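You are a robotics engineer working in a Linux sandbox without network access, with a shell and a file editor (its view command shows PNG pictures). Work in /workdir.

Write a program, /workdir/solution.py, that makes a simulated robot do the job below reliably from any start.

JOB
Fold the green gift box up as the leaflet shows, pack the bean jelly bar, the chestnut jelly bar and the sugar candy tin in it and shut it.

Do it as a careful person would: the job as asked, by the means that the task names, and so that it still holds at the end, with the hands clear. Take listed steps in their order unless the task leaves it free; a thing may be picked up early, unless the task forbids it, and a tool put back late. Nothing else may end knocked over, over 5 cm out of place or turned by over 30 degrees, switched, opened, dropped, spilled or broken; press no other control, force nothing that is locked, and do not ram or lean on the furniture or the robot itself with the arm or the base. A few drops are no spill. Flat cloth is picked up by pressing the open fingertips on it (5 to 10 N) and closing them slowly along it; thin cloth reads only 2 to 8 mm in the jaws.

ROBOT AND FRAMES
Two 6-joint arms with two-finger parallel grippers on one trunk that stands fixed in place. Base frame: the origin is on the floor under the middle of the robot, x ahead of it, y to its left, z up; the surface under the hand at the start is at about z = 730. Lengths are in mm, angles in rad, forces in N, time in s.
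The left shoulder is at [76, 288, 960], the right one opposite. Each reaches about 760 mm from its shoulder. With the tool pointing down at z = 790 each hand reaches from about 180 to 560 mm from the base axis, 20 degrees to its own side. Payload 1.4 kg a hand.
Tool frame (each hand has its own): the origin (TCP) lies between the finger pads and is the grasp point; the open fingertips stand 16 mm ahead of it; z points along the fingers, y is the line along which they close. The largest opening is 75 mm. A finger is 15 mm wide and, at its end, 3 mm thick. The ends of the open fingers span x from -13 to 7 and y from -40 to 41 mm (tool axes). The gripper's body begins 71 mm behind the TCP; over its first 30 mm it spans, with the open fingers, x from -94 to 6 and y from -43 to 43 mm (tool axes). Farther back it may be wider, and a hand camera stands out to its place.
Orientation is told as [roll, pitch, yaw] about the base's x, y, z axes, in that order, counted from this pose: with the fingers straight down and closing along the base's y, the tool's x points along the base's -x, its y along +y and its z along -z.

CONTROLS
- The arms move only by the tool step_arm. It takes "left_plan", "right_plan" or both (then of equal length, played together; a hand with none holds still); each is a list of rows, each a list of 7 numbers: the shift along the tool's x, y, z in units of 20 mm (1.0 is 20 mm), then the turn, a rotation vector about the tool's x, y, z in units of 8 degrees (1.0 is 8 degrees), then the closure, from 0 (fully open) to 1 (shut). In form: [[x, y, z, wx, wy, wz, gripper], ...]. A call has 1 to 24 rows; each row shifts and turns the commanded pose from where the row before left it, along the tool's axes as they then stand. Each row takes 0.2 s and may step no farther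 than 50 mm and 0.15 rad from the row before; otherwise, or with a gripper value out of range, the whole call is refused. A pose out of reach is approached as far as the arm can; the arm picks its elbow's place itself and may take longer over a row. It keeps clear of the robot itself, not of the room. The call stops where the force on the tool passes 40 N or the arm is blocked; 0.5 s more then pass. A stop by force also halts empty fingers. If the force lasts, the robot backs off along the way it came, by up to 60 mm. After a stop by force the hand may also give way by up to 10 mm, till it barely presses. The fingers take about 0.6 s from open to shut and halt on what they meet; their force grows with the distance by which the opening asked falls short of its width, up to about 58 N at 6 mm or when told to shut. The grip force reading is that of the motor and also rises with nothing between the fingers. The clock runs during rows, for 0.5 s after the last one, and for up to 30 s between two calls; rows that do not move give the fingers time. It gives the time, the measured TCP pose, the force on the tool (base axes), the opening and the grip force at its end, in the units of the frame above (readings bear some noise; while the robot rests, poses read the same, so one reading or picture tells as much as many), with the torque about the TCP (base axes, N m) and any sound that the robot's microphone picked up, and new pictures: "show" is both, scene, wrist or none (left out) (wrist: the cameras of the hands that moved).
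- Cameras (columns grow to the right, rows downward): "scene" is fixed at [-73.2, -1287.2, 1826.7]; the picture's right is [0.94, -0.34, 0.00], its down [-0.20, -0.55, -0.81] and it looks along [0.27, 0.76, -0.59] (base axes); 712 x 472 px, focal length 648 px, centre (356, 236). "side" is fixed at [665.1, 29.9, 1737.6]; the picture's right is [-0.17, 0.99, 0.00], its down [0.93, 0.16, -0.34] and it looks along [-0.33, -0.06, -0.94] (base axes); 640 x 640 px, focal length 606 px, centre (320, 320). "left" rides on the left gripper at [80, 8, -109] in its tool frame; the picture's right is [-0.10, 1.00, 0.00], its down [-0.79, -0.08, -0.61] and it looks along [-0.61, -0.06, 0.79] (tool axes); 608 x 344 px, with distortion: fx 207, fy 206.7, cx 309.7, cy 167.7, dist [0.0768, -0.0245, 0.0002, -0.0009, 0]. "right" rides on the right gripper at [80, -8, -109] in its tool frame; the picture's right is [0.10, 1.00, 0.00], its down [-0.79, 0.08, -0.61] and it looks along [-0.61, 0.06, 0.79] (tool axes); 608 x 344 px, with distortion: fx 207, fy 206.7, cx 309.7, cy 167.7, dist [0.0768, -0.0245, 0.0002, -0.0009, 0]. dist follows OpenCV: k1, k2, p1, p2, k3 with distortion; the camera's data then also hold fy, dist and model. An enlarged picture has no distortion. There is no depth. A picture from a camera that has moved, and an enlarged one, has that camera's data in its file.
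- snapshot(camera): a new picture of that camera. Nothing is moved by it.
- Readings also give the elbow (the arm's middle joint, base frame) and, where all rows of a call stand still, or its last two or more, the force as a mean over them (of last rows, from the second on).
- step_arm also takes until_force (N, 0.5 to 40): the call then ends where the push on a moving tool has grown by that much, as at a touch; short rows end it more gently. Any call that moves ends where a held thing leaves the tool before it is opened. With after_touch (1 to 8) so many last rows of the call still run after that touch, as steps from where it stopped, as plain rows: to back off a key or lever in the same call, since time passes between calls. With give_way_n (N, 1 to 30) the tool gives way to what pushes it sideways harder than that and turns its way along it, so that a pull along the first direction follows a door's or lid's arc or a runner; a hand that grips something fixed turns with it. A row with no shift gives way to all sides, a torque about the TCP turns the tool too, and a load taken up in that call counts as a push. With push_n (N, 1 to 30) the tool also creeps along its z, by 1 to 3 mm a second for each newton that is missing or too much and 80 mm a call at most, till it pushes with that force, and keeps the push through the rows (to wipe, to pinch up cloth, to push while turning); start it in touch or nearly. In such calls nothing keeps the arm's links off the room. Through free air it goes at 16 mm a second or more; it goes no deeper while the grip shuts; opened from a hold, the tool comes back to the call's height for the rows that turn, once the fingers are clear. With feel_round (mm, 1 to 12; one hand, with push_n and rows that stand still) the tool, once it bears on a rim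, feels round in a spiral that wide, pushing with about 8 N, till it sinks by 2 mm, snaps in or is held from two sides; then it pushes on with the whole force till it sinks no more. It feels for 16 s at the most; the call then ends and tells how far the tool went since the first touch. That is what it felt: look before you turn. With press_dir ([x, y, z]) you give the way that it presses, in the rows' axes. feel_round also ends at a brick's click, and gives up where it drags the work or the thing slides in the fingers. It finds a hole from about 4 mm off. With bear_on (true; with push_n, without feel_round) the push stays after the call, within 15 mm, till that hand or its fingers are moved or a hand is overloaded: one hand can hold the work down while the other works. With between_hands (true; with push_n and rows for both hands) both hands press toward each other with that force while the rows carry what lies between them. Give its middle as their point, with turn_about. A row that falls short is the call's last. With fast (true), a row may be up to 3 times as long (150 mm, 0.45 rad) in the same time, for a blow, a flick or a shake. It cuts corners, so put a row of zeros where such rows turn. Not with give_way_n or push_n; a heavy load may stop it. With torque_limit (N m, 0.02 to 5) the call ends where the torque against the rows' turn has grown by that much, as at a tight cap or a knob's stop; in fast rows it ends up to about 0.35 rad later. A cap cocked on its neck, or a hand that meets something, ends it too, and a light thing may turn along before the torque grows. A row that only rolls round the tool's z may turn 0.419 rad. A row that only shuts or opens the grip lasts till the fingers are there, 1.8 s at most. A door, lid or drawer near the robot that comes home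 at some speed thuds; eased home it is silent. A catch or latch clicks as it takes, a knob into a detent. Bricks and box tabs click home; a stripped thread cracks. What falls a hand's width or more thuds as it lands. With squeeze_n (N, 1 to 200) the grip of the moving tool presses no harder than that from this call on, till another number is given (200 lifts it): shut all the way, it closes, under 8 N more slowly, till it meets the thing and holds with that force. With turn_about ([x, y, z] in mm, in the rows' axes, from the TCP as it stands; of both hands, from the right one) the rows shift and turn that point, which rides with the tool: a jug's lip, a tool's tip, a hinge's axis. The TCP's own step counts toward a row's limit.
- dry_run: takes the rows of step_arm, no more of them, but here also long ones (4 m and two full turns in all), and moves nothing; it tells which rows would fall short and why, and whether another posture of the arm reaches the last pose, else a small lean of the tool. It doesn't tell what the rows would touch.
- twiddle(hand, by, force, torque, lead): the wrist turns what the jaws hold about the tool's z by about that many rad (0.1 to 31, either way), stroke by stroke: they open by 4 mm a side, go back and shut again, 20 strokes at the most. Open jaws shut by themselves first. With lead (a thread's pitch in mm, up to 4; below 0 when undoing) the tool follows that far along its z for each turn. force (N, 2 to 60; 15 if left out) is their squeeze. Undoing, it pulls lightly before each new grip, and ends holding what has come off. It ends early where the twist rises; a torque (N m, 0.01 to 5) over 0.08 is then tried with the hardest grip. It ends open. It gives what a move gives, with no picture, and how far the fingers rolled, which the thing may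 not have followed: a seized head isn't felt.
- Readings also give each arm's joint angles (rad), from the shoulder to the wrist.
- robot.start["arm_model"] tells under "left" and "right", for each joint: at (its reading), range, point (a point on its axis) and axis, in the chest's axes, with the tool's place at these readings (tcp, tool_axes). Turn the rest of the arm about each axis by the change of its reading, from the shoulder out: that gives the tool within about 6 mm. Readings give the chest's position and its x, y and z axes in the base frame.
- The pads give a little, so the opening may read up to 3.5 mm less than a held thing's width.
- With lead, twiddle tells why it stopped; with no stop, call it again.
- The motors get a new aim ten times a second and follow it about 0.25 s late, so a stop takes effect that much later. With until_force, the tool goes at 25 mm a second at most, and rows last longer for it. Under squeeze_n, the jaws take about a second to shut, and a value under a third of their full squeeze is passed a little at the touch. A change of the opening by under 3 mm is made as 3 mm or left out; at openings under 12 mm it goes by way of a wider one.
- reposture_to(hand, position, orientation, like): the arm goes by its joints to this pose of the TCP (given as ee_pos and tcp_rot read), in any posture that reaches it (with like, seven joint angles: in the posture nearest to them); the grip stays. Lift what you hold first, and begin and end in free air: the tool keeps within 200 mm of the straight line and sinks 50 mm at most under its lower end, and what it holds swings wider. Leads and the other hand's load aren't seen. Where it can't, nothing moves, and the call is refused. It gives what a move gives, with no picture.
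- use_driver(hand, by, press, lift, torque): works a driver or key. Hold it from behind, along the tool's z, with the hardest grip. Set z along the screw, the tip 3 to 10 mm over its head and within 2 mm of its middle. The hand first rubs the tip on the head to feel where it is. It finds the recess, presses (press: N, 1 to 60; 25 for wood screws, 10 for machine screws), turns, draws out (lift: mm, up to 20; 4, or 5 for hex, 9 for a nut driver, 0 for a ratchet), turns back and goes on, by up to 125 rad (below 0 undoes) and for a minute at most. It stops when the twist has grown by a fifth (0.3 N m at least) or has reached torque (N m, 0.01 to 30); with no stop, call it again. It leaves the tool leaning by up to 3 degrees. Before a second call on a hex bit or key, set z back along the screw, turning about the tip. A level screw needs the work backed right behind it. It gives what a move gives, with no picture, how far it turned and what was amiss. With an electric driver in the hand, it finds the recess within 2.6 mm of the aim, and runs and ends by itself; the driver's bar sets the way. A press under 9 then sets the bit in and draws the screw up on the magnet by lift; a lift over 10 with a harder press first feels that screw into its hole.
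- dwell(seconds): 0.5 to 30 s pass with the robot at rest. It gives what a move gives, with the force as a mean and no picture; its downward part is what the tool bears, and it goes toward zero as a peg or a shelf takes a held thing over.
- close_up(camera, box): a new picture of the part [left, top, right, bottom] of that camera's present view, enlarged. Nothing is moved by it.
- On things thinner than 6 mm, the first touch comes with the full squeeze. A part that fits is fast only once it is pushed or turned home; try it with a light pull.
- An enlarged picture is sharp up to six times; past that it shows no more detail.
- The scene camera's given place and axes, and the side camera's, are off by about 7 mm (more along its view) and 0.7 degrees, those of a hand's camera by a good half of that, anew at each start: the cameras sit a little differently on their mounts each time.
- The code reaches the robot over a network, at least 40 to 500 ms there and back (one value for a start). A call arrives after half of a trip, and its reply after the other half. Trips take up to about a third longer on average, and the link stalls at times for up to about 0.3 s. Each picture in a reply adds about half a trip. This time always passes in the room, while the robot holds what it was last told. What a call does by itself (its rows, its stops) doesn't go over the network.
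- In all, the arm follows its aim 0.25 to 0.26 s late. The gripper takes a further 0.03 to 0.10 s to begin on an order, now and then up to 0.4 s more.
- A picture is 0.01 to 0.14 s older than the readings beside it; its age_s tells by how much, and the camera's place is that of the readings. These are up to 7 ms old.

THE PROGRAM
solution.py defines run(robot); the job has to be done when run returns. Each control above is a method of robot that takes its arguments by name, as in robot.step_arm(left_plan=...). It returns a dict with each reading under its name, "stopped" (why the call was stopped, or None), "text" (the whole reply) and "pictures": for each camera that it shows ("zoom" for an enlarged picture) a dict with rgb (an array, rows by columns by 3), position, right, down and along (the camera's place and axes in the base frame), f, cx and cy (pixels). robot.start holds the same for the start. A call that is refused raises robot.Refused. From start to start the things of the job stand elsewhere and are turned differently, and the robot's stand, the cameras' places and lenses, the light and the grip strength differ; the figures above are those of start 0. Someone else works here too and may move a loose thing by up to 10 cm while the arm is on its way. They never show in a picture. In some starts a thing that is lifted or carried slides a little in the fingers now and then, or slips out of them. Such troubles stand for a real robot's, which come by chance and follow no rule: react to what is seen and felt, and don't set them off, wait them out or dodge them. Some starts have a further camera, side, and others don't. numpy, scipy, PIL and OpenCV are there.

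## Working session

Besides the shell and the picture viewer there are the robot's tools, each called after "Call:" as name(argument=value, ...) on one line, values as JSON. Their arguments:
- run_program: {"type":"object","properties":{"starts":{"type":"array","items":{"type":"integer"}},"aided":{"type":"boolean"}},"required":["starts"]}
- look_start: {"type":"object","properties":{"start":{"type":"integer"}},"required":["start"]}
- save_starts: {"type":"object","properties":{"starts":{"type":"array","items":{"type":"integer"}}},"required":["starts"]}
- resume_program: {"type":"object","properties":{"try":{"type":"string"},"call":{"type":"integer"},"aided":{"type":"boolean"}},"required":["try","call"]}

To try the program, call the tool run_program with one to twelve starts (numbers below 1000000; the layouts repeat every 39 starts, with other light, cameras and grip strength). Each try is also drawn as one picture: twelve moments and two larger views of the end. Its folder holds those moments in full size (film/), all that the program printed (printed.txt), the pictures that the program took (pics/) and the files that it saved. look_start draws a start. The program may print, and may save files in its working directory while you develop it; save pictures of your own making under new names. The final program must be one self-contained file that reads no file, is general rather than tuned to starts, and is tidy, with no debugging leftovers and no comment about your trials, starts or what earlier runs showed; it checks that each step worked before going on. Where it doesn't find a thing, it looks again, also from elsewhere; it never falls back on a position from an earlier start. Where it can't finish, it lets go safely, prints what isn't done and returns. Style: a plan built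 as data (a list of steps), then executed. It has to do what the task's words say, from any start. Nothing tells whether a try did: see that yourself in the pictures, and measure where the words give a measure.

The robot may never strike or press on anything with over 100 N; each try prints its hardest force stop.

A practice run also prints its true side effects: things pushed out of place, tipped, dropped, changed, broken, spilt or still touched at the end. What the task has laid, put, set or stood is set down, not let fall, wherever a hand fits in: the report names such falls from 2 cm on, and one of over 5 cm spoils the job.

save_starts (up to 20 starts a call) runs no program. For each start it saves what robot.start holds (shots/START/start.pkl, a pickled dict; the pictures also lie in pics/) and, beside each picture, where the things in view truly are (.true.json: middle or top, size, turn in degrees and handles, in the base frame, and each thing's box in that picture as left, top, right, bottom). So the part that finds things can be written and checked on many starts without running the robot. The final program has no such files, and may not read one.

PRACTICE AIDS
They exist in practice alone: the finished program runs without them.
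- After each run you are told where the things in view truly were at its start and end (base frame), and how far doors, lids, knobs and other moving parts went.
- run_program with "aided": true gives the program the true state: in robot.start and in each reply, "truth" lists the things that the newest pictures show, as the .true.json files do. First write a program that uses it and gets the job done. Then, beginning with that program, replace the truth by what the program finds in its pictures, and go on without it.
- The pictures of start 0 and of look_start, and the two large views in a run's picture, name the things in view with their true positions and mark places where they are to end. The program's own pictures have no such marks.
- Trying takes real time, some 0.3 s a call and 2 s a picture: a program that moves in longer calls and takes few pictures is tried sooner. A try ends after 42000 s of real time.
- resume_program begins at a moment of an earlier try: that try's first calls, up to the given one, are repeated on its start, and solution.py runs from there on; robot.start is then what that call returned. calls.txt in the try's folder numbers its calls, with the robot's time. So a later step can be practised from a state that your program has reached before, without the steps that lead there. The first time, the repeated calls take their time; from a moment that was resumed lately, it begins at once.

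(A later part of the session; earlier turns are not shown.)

Call:
run_program(starts=[35,36,37,38,2016])

```text
start 35: the program ran to its end; ended at 1411 s after 574 calls; force stops 0; side effects: none; picture: runs/113_start35/film.png
truly, at the start (base frame, mm): green gift box middle [384.0, -84.0, 731.0], turned -78.0 degrees; bean jelly bar middle [597.0, 126.0, 739.0], turned -133.0 degrees; green gift box inside top [386.0, -84.0, 733.0], turned -78.0 degrees; chestnut jelly bar middle [388.0, 214.0, 739.0], turned -67.0 degrees; sugar candy tin middle [522.0, -234.0, 739.0], turned -35.0 degrees; green gift box left side middle [362.0, 15.0, 731.0], turned to 0.0 degrees (shut 90.0, open 0.0); green gift box left front ear middle [283.0, -2.0, 731.0], turned to -0.0 degrees (shut 90.0, open 0.0); green gift box left back ear middle [440.0, 32.0, 731.0], turned to 0.0 degrees (shut 90.0, open 0.0); green gift box right front ear middle [326.0, -201.0, 731.0], turned to -0.0 degrees (shut 90.0, open 0.0); green gift box wall top middle [283.0, -106.0, 731.0], turned to -0.0 degrees (shut 90.0, open 0.0); green gift box inner wall middle [260.0, -112.0, 731.0], turned to -0.0 degrees (shut 90.0, open 0.0); green gift box front wall middle [306.0, -101.0, 731.0], turned to -0.0 degrees (shut 90.0, open 0.0); green gift box right side middle [406.0, -184.0, 731.0], turned to 0.0 degrees (shut 90.0, open 0.0); green gift box left lid wing middle [518.0, 39.0, 731.0], turned to 0.0 degrees (shut 90.0, open 0.0); green gift box back wall middle [462.0, -67.0, 731.0], turned to -0.0 degrees (shut 90.0, open 0.0); green gift box right back ear middle [483.0, -167.0, 731.0], turned to 0.0 degrees (shut 90.0, open 0.0)
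truly, at the end (base frame, mm): green gift box middle [415.0, 107.0, 731.0], turned 169.0 degrees; bean jelly bar middle [439.0, 79.0, 742.0], turned 168.0 degrees; green gift box inside top [415.0, 105.0, 733.0], turned 169.0 degrees; green gift box right front ear middle [372.0, 173.0, 752.0], turned to 89.5 degrees (shut 90.0, open 0.0); green gift box wall top middle [427.0, 162.0, 773.0], turned to 90.1 degrees (shut 90.0, open 0.0); green gift box front wall middle [427.0, 165.0, 752.0], turned to 89.3 degrees (shut 90.0, open 0.0); green gift box lid flap middle [425.0, 154.0, 756.0], turned to 86.2 degrees (shut 90.0, open 0.0); green gift box inner wall middle [426.0, 158.0, 752.0], turned to 89.0 degrees (shut 90.0, open 0.0); green gift box right lid wing middle [340.0, 117.0, 758.0], turned to 93.7 degrees (shut 90.0, open 0.0); green gift box right side middle [335.0, 123.0, 752.0], turned to 89.5 degrees (shut 90.0, open 0.0); green gift box lid middle [414.0, 100.0, 772.0], turned to 93.1 degrees (shut 90.0, open 0.0); green gift box left front ear middle [482.0, 150.0, 752.0], turned to 89.5 degrees (shut 90.0, open 0.0); green gift box right back ear middle [347.0, 64.0, 752.0], turned to 89.3 degrees (shut 90.0, open 0.0); green gift box back wall middle [403.0, 48.0, 752.0], turned to 86.9 degrees (shut 90.0, open 0.0); green gift box left lid wing middle [489.0, 87.0, 758.0], turned to 93.1 degrees (shut 90.0, open 0.0); green gift box left side middle [496.0, 91.0, 752.0], turned to 89.1 degrees (shut 90.0, open 0.0)
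truly, parts that move: green gift box left side turns from 90 (shut) to 0 (open) degrees: 0 at the start, 0 to 142.1 on the way, 89.1 at the end; green gift box left front ear turns from 90 (shut) to 0 (open) degrees: -0 at the start, -17.6 to 148.9 on the way, 89.5 at the end; green gift box left back ear turns from 90 (shut) to 0 (open) degrees: 0 at the start, -17.5 to 155 on the way, 89.3 at the end; green gift box right front ear turns from 90 (shut) to 0 (open) degrees: -0 at the start, -22.1 to 148.4 on the way, 89.5 at the end; green gift box wall top turns from 90 (shut) to 0 (open) degrees: -0 at the start, -0.1 to 97 on the way, 90.1 at the end; green gift box inner wall turns from 90 (shut) to 0 (open) degrees: -0 at the start, -0 to 109.5 on the way, 89 at the end; green gift box front wall turns from 90 (shut) to 0 (open) degrees: -0 at the start, -0 to 90.6 on the way, 89.3 at the end; green gift box right side turns from 90 (shut) to 0 (open) degrees: 0 at the start, -0.1 to 143.7 on the way, 89.5 at the end
The box is folded, packed and shut.

start 36: the program ran to its end; ended at 1319 s after 573 calls; force stops 0; side effects: none; picture: runs/113_start36/film.png
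truly, at the start (base frame, mm): green gift box middle [462.0, -123.0, 731.0], turned -76.0 degrees; bean jelly bar middle [470.0, 165.0, 739.0], turned -119.0 degrees; green gift box inside top [464.0, -123.0, 733.0], turned -76.0 degrees; chestnut jelly bar middle [570.0, 240.0, 739.0], turned -53.0 degrees; sugar candy tin middle [670.0, -261.0, 739.0], turned 162.0 degrees; green gift box wall top middle [362.0, -148.0, 731.0], turned to -0.0 degrees (shut 90.0, open 0.0); green gift box inner wall middle [339.0, -153.0, 731.0], turned to 0.0 degrees (shut 90.0, open 0.0); green gift box front wall middle [385.0, -142.0, 731.0], turned to -0.0 degrees (shut 90.0, open 0.0); green gift box right front ear middle [408.0, -242.0, 731.0], turned to -0.0 degrees (shut 90.0, open 0.0); green gift box left front ear middle [359.0, -43.0, 731.0], turned to -0.0 degrees (shut 90.0, open 0.0); green gift box right side middle [487.0, -222.0, 731.0], turned to 0.0 degrees (shut 90.0, open 0.0); green gift box left side middle [438.0, -24.0, 731.0], turned to 0.0 degrees (shut 90.0, open 0.0); green gift box back wall middle [540.0, -104.0, 731.0], turned to -0.0 degrees (shut 90.0, open 0.0); green gift box right back ear middle [563.0, -203.0, 731.0], turned to 0.0 degrees (shut 90.0, open 0.0); green gift box left back ear middle [515.0, -6.0, 731.0], turned to 0.0 degrees (shut 90.0, open 0.0); green gift box lid middle [612.0, -87.0, 731.0], turned to -0.0 degrees (shut 90.0, open 0.0)
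truly, at the end (base frame, mm): green gift box middle [422.0, 98.0, 731.0], turned 167.0 degrees; bean jelly bar middle [439.0, 69.0, 742.0], turned 167.0 degrees; green gift box inside top [421.0, 96.0, 733.0], turned 167.0 degrees; chestnut jelly bar middle [451.0, 107.0, 742.0], turned -13.0 degrees; sugar candy tin middle [380.0, 103.0, 742.0], turned 124.0 degrees; green gift box wall top middle [434.0, 153.0, 773.0], turned to 84.1 degrees (shut 90.0, open 0.0); green gift box front wall middle [435.0, 156.0, 752.0], turned to 89.3 degrees (shut 90.0, open 0.0); green gift box lid flap middle [432.0, 145.0, 757.0], turned to 86.4 degrees (shut 90.0, open 0.0); green gift box inner wall middle [433.0, 149.0, 753.0], turned to 94.8 degrees (shut 90.0, open 0.0); green gift box right lid wing middle [347.0, 110.0, 758.0], turned to 97.2 degrees (shut 90.0, open 0.0); green gift box right side middle [342.0, 116.0, 752.0], turned to 89.1 degrees (shut 90.0, open 0.0); green gift box lid middle [420.0, 91.0, 773.0], turned to 92.9 degrees (shut 90.0, open 0.0); green gift box left front ear middle [489.0, 140.0, 752.0], turned to 89.5 degrees (shut 90.0, open 0.0); green gift box right back ear middle [352.0, 57.0, 752.0], turned to 89.3 degrees (shut 90.0, open 0.0); green gift box left lid wing middle [494.0, 77.0, 758.0], turned to 96.6 degrees (shut 90.0, open 0.0); green gift box back wall middle [408.0, 39.0, 752.0], turned to 86.9 degrees (shut 90.0, open 0.0)
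truly, parts that move: green gift box wall top turns from 90 (shut) to 0 (open) degrees: -0 at the start, -0 to 96.4 on the way, 84.1 at the end; green gift box inner wall turns from 90 (shut) to 0 (open) degrees: 0 at the start, 0 to 109.2 on the way, 94.8 at the end; green gift box front wall turns from 90 (shut) to 0 (open) degrees: -0 at the start, -0 to 90.5 on the way, 89.3 at the end; green gift box right front ear turns from 90 (shut) to 0 (open) degrees: -0 at the start, -21.2 to 147.2 on the way, 89.5 at the end; green gift box left front ear turns from 90 (shut) to 0 (open) degrees: -0 at the start, -12.3 to 149.5 on the way, 89.5 at the end; green gift box right side turns from 90 (shut) to 0 (open) degrees: 0 at the start, 0 to 143.4 on the way, 89.1 at the end; green gift box left side turns from 90 (shut) to 0 (open) degrees: 0 at the start, 0 to 140.2 on the way, 89 at the end; green gift box back wall turns from 90 (shut) to 0 (open) degrees: -0 at the start, -0.4 to 90.7 on the way, 86.9 at the end
The box is folded, packed and shut.

start 37: the program ran to its end; ended at 1364 s after 534 calls; force stops 0; side effects: none; picture: runs/113_start37/film.png
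truly, at the start (base frame, mm): green gift box middle [472.0, 30.0, 731.0], turned 101.0 degrees; bean jelly bar middle [423.0, 245.0, 739.0], turned 170.0 degrees; green gift box inside top [470.0, 30.0, 733.0], turned 101.0 degrees; chestnut jelly bar middle [494.0, 389.0, 739.0], turned -132.0 degrees; sugar candy tin middle [581.0, -180.0, 739.0], turned 172.0 degrees; green gift box right back ear middle [375.0, 115.0, 731.0], turned to 0.0 degrees (shut 90.0, open 0.0); green gift box right side middle [452.0, 130.0, 731.0], turned to 0.0 degrees (shut 90.0, open 0.0); green gift box right lid wing middle [301.0, 90.0, 731.0], turned to 0.0 degrees (shut 90.0, open 0.0); green gift box lid flap middle [252.0, -13.0, 731.0], turned to -0.0 degrees (shut 90.0, open 0.0); green gift box left lid wing middle [336.0, -90.0, 731.0], turned to 0.0 degrees (shut 90.0, open 0.0); green gift box lid middle [321.0, 0.0, 731.0], turned to -0.0 degrees (shut 90.0, open 0.0); green gift box right front ear middle [532.0, 146.0, 731.0], turned to 0.0 degrees (shut 90.0, open 0.0); green gift box left back ear middle [414.0, -85.0, 731.0], turned to 0.0 degrees (shut 90.0, open 0.0); green gift box back wall middle [394.0, 15.0, 731.0], turned to -0.0 degrees (shut 90.0, open 0.0); green gift box front wall middle [550.0, 46.0, 731.0], turned to -0.0 degrees (shut 90.0, open 0.0); green gift box wall top middle [574.0, 50.0, 731.0], turned to 0.0 degrees (shut 90.0, open 0.0)
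truly, at the end (base frame, mm): green gift box middle [417.0, 105.0, 731.0], turned 167.0 degrees; bean jelly bar middle [437.0, 77.0, 742.0], turned 166.0 degrees; green gift box inside top [417.0, 103.0, 733.0], turned 167.0 degrees; chestnut jelly bar middle [447.0, 115.0, 742.0], turned 166.0 degrees; sugar candy tin middle [377.0, 110.0, 742.0], turned 170.0 degrees; green gift box right front ear middle [375.0, 172.0, 752.0], turned to 89.5 degrees (shut 90.0, open 0.0); green gift box wall top middle [430.0, 159.0, 773.0], turned to 87.2 degrees (shut 90.0, open 0.0); green gift box right lid wing middle [342.0, 117.0, 758.0], turned to 93.3 degrees (shut 90.0, open 0.0); green gift box front wall middle [431.0, 162.0, 752.0], turned to 89.3 degrees (shut 90.0, open 0.0); green gift box right side middle [337.0, 123.0, 752.0], turned to 89.6 degrees (shut 90.0, open 0.0); green gift box lid flap middle [428.0, 151.0, 756.0], turned to 86.3 degrees (shut 90.0, open 0.0); green gift box inner wall middle [429.0, 155.0, 753.0], turned to 91.8 degrees (shut 90.0, open 0.0); green gift box lid middle [415.0, 98.0, 773.0], turned to 93.0 degrees (shut 90.0, open 0.0); green gift box left front ear middle [484.0, 146.0, 752.0], turned to 89.5 degrees (shut 90.0, open 0.0); green gift box right back ear middle [347.0, 63.0, 752.0], turned to 89.3 degrees (shut 90.0, open 0.0); green gift box back wall middle [403.0, 46.0, 752.0], turned to 86.9 degrees (shut 90.0, open 0.0)
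truly, parts that move: green gift box right back ear turns from 90 (shut) to 0 (open) degrees: 0 at the start, -17.8 to 158.1 on the way, 89.3 at the end; green gift box right side turns from 90 (shut) to 0 (open) degrees: 0 at the start, -0.1 to 142.2 on the way, 89.6 at the end; green gift box right lid wing turns from 90 (shut) to 0 (open) degrees: 0 at the start, -1.6 to 157.2 on the way, 93.3 at the end; green gift box lid flap turns from 90 (shut) to 0 (open) degrees: -0 at the start, -0 to 118.7 on the way, 86.3 at the end; green gift box left lid wing turns from 90 (shut) to 0 (open) degrees: 0 at the start, 0 to 168.9 on the way, 100 at the end; green gift box lid turns from 90 (shut) to 0 (open) degrees: -0 at the start, -2.3 to 93 on the way, 93 at the end; green gift box right front ear turns from 90 (shut) to 0 (open) degrees: 0 at the start, -17.8 to 147.9 on the way, 89.5 at the end; green gift box left back ear turns from 90 (shut) to 0 (open) degrees: 0 at the start, -16.9 to 153.1 on the way, 89.2 at the end
The box is folded, packed and shut.

start 38: the program ran to its end; ended at 1433 s after 613 calls; force stops 0; side effects: none; picture: runs/113_start38/film.png
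truly, at the start (base frame, mm): green gift box middle [447.0, -6.0, 731.0], turned -149.0 degrees; bean jelly bar middle [245.0, 128.0, 739.0], turned -64.0 degrees; green gift box inside top [448.0, -7.0, 733.0], turned -149.0 degrees; chestnut jelly bar middle [441.0, 235.0, 739.0], turned -128.0 degrees; sugar candy tin middle [244.0, -68.0, 739.0], turned -47.0 degrees; green gift box inner wall middle [382.0, 104.0, 731.0], turned to 0.0 degrees (shut 90.0, open 0.0); green gift box right side middle [359.0, -58.0, 731.0], turned to 0.0 degrees (shut 90.0, open 0.0); green gift box right front ear middle [318.0, 12.0, 731.0], turned to -0.0 degrees (shut 90.0, open 0.0); green gift box wall top middle [394.0, 83.0, 731.0], turned to -0.0 degrees (shut 90.0, open 0.0); green gift box right back ear middle [399.0, -126.0, 731.0], turned to 0.0 degrees (shut 90.0, open 0.0); green gift box front wall middle [406.0, 63.0, 731.0], turned to -0.0 degrees (shut 90.0, open 0.0); green gift box left front ear middle [493.0, 116.0, 731.0], turned to -0.0 degrees (shut 90.0, open 0.0); green gift box right lid wing middle [448.0, -187.0, 731.0], turned to 0.0 degrees (shut 90.0, open 0.0); green gift box back wall middle [488.0, -74.0, 731.0], turned to -0.0 degrees (shut 90.0, open 0.0); gift box leaflet middle [650.0, 328.0, 863.0], turned -88.0 degrees; green gift box left side middle [535.0, 46.0, 731.0], turned to 0.0 degrees (shut 90.0, open 0.0)
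truly, at the end (base frame, mm): green gift box middle [425.0, 108.0, 731.0], turned 168.0 degrees; bean jelly bar middle [447.0, 80.0, 742.0], turned -12.0 degrees; green gift box inside top [424.0, 106.0, 733.0], turned 168.0 degrees; chestnut jelly bar middle [456.0, 118.0, 742.0], turned 168.0 degrees; sugar candy tin middle [384.0, 113.0, 742.0], turned -2.0 degrees; green gift box right front ear middle [381.0, 174.0, 752.0], turned to 89.5 degrees (shut 90.0, open 0.0); green gift box wall top middle [436.0, 163.0, 773.0], turned to 89.3 degrees (shut 90.0, open 0.0); green gift box front wall middle [437.0, 166.0, 752.0], turned to 89.3 degrees (shut 90.0, open 0.0); green gift box lid flap middle [435.0, 154.0, 756.0], turned to 86.2 degrees (shut 90.0, open 0.0); green gift box inner wall middle [435.0, 159.0, 752.0], turned to 89.7 degrees (shut 90.0, open 0.0); green gift box right lid wing middle [349.0, 119.0, 758.0], turned to 94.7 degrees (shut 90.0, open 0.0); green gift box right side middle [345.0, 125.0, 752.0], turned to 89.6 degrees (shut 90.0, open 0.0); green gift box lid middle [423.0, 101.0, 772.0], turned to 93.1 degrees (shut 90.0, open 0.0); green gift box left front ear middle [491.0, 151.0, 752.0], turned to 89.5 degrees (shut 90.0, open 0.0); green gift box right back ear middle [356.0, 65.0, 752.0], turned to 89.3 degrees (shut 90.0, open 0.0); green gift box back wall middle [412.0, 49.0, 752.0], turned to 86.9 degrees (shut 90.0, open 0.0)
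truly, parts that move: green gift box inner wall turns from 90 (shut) to 0 (open) degrees: 0 at the start, 0 to 109.1 on the way, 89.7 at the end; green gift box right side turns from 90 (shut) to 0 (open) degrees: 0 at the start, 0 to 146.4 on the way, 89.6 at the end; green gift box right front ear turns from 90 (shut) to 0 (open) degrees: -0 at the start, -28 to 146.8 on the way, 89.5 at the end; green gift box wall top turns from 90 (shut) to 0 (open) degrees: -0 at the start, -0 to 97.1 on the way, 89.3 at the end; green gift box right back ear turns from 90 (shut) to 0 (open) degrees: 0 at the start, -28 to 156.7 on the way, 89.3 at the end; green gift box front wall turns from 90 (shut) to 0 (open) degrees: -0 at the start, -0 to 90.6 on the way, 89.3 at the end; green gift box left front ear turns from 90 (shut) to 0 (open) degrees: -0 at the start, -13.4 to 150 on the way, 89.5 at the end; green gift box right lid wing turns from 90 (shut) to 0 (open) degrees: 0 at the start, 0 to 159.7 on the way, 94.7 at the end
The box is folded, packed and shut.

start 2016: the program ran to its end; ended at 1292 s after 616 calls; force stops 0; side effects: none; picture: runs/113_start2016/film.png
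truly, at the start (base frame, mm): green gift box middle [383.0, -83.0, 731.0], turned -83.0 degrees; bean jelly bar middle [546.0, 117.0, 739.0], turned -9.0 degrees; green gift box inside top [385.0, -83.0, 733.0], turned -83.0 degrees; chestnut jelly bar middle [325.0, 104.0, 739.0], turned -141.0 degrees; sugar candy tin middle [445.0, -276.0, 739.0], turned -30.0 degrees; green gift box left front ear middle [290.0, 9.0, 731.0], turned to -0.0 degrees (shut 90.0, open 0.0); green gift box right front ear middle [314.0, -194.0, 731.0], turned to -0.0 degrees (shut 90.0, open 0.0); green gift box right side middle [395.0, -184.0, 731.0], turned to 0.0 degrees (shut 90.0, open 0.0); green gift box left side middle [371.0, 19.0, 731.0], turned to 0.0 degrees (shut 90.0, open 0.0); green gift box right back ear middle [473.0, -175.0, 731.0], turned to 0.0 degrees (shut 90.0, open 0.0); green gift box wall top middle [280.0, -95.0, 731.0], turned to -0.0 degrees (shut 90.0, open 0.0); green gift box front wall middle [304.0, -92.0, 731.0], turned to -0.0 degrees (shut 90.0, open 0.0); green gift box inner wall middle [257.0, -98.0, 731.0], turned to -0.0 degrees (shut 90.0, open 0.0); green gift box left back ear middle [449.0, 28.0, 731.0], turned to 0.0 degrees (shut 90.0, open 0.0); green gift box back wall middle [462.0, -73.0, 731.0], turned to -0.0 degrees (shut 90.0, open 0.0); green gift box right lid wing middle [549.0, -155.0, 731.0], turned to 0.0 degrees (shut 90.0, open 0.0)
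truly, at the end (base frame, mm): green gift box middle [414.0, 92.0, 731.0], turned 168.0 degrees; bean jelly bar middle [436.0, 63.0, 742.0], turned -12.0 degrees; green gift box inside top [413.0, 90.0, 733.0], turned 168.0 degrees; chestnut jelly bar middle [446.0, 102.0, 742.0], turned 168.0 degrees; sugar candy tin middle [375.0, 97.0, 742.0], turned -71.0 degrees; green gift box right front ear middle [371.0, 158.0, 752.0], turned to 89.5 degrees (shut 90.0, open 0.0); green gift box wall top middle [426.0, 146.0, 772.0], turned to 93.6 degrees (shut 90.0, open 0.0); green gift box front wall middle [426.0, 150.0, 752.0], turned to 89.3 degrees (shut 90.0, open 0.0); green gift box lid flap middle [424.0, 138.0, 756.0], turned to 86.1 degrees (shut 90.0, open 0.0); green gift box inner wall middle [425.0, 143.0, 752.0], turned to 85.4 degrees (shut 90.0, open 0.0); green gift box right lid wing middle [338.0, 103.0, 757.0], turned to 93.2 degrees (shut 90.0, open 0.0); green gift box right side middle [334.0, 109.0, 752.0], turned to 89.6 degrees (shut 90.0, open 0.0); green gift box lid middle [412.0, 85.0, 772.0], turned to 93.2 degrees (shut 90.0, open 0.0); green gift box left front ear middle [480.0, 134.0, 752.0], turned to 89.5 degrees (shut 90.0, open 0.0); green gift box right back ear middle [345.0, 49.0, 752.0], turned to 89.3 degrees (shut 90.0, open 0.0); green gift box left lid wing middle [487.0, 71.0, 757.0], turned to 95.4 degrees (shut 90.0, open 0.0)
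truly, parts that move: green gift box left front ear turns from 90 (shut) to 0 (open) degrees: -0 at the start, -14.6 to 150.9 on the way, 89.5 at the end; green gift box right front ear turns from 90 (shut) to 0 (open) degrees: -0 at the start, -28 to 144.5 on the way, 89.5 at the end; green gift box right side turns from 90 (shut) to 0 (open) degrees: 0 at the start, 0 to 146.5 on the way, 89.6 at the end; green gift box left side turns from 90 (shut) to 0 (open) degrees: 0 at the start, 0 to 141.3 on the way, 89.6 at the end; green gift box right back ear turns from 90 (shut) to 0 (open) degrees: 0 at the start, -28 to 153.7 on the way, 89.3 at the end; green gift box wall top turns from 90 (shut) to 0 (open) degrees: -0 at the start, -0.1 to 97.1 on the way, 93.6 at the end; green gift box front wall turns from 90 (shut) to 0 (open) degrees: -0 at the start, -0 to 89.9 on the way, 89.3 at the end; green gift box inner wall turns from 90 (shut) to 0 (open) degrees: -0 at the start, -0 to 109.1 on the way, 85.4 at the end
The box is folded, packed and shut.
```

```bash
cd /workdir && cmp solution.py tmp/final_113.py; cat > tmp/fin.py <<'E'
import sys,glob,os
from PIL import Image,ImageDraw
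num=lambda f:int(os.path.basename(f).split('_')[0])
rows=[]
for d in sys.argv[1:]:
    fs=sorted(glob.glob(f'runs/{d}/pics/*_left.png'),key=num)
    rows.append([fs[-3],fs[-1]])
w,h=380,215
M=Image.new('RGB',(4*w,-(-len(rows)//2)*h))
for k,f in enumerate(sum(rows,[])):
    im=Image.open(f).convert('RGB').crop((100,0,480,215));ImageDraw.Draw(im).text((3,3),f[5:],fill=(255,0,0));M.paste(im,(k%4*w,k//4*h))
M.save('tmp/a.png')
E
python3 tmp/fin.py 113_start35 113_start36 113_start37 113_start38 113_start2016 104_start31 104_start32
```

```text
(no output)
```

View /workdir/tmp/a.png

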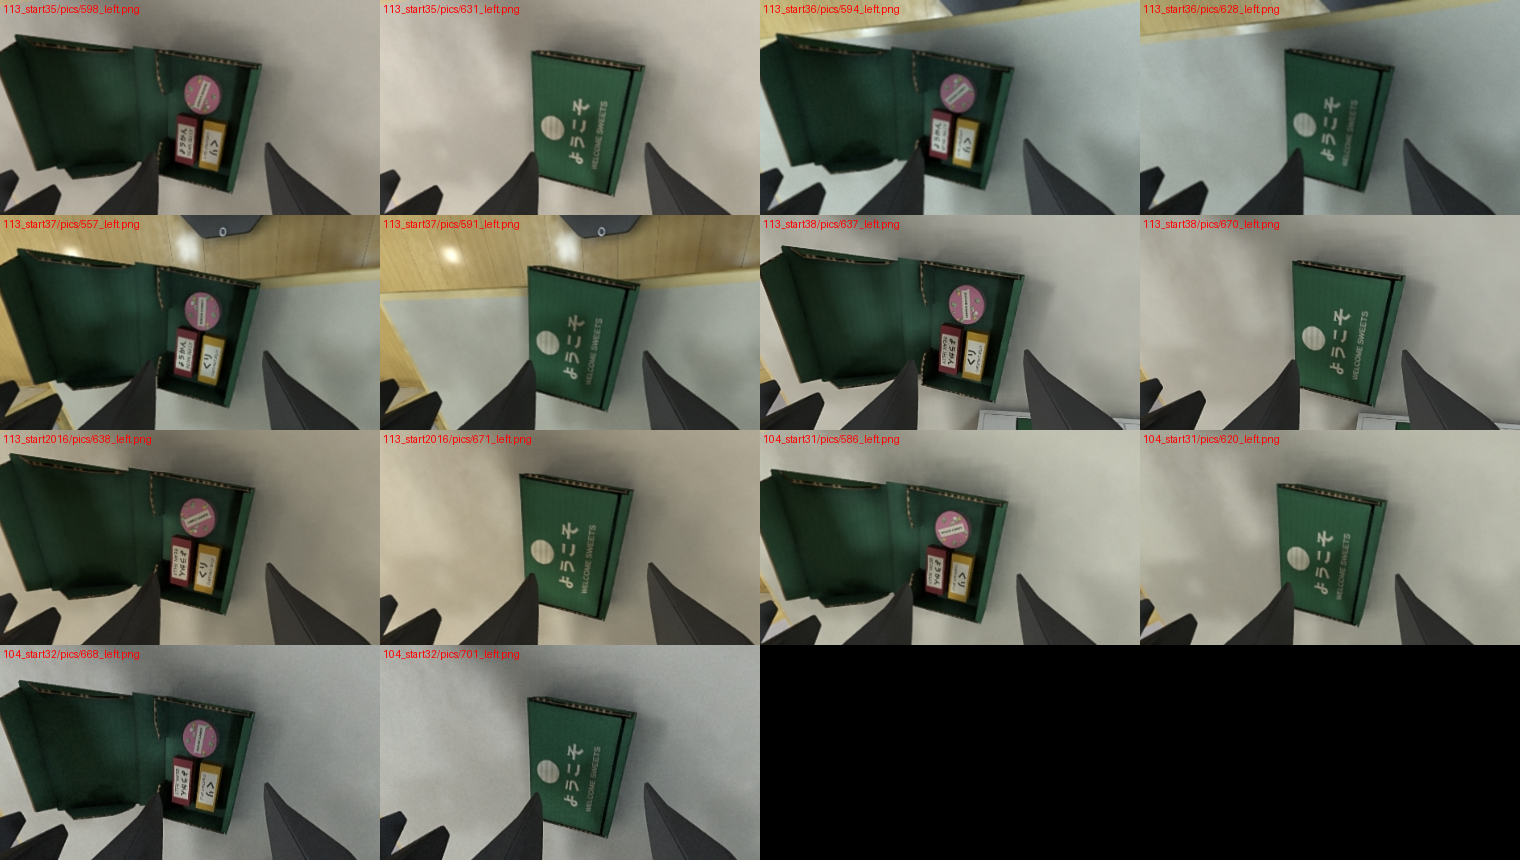

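View /workdir/runs/113_start35/film.png

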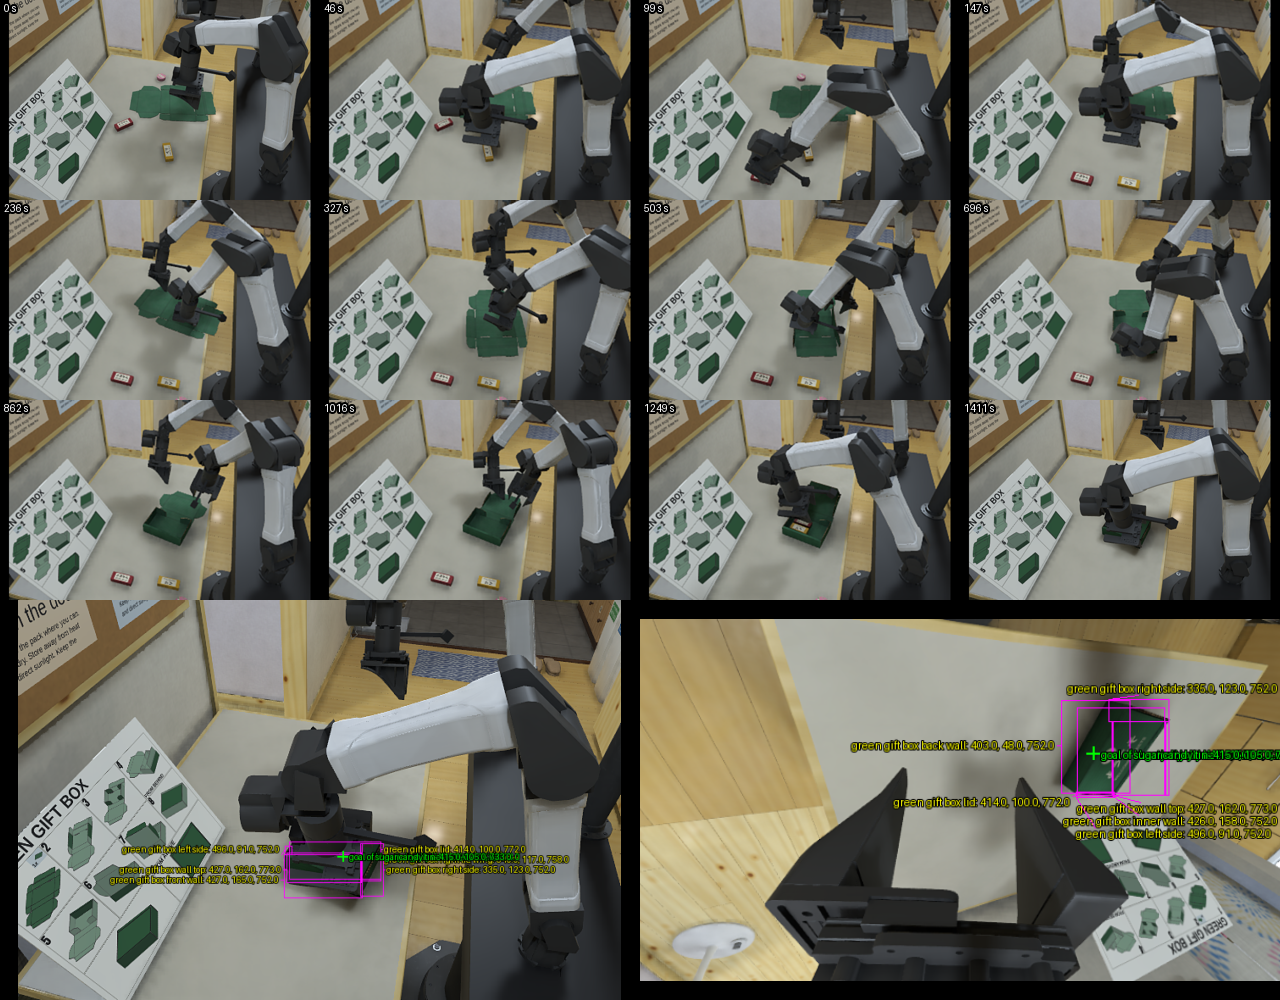

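```bash
cd /workdir && cmp solution.py tmp/final_113.py && echo same && python3 -m py_compile solution.py && echo compiles && wc solution.py && grep -n -i -E "truth|open\(|pickle|debug|imwrite|\.save\(" solution.py | head
```

```text
same
compiles
  1944  12928 102222 solution.py
219:    """One arm, with the errors that lie between its readings and the truth."""
```

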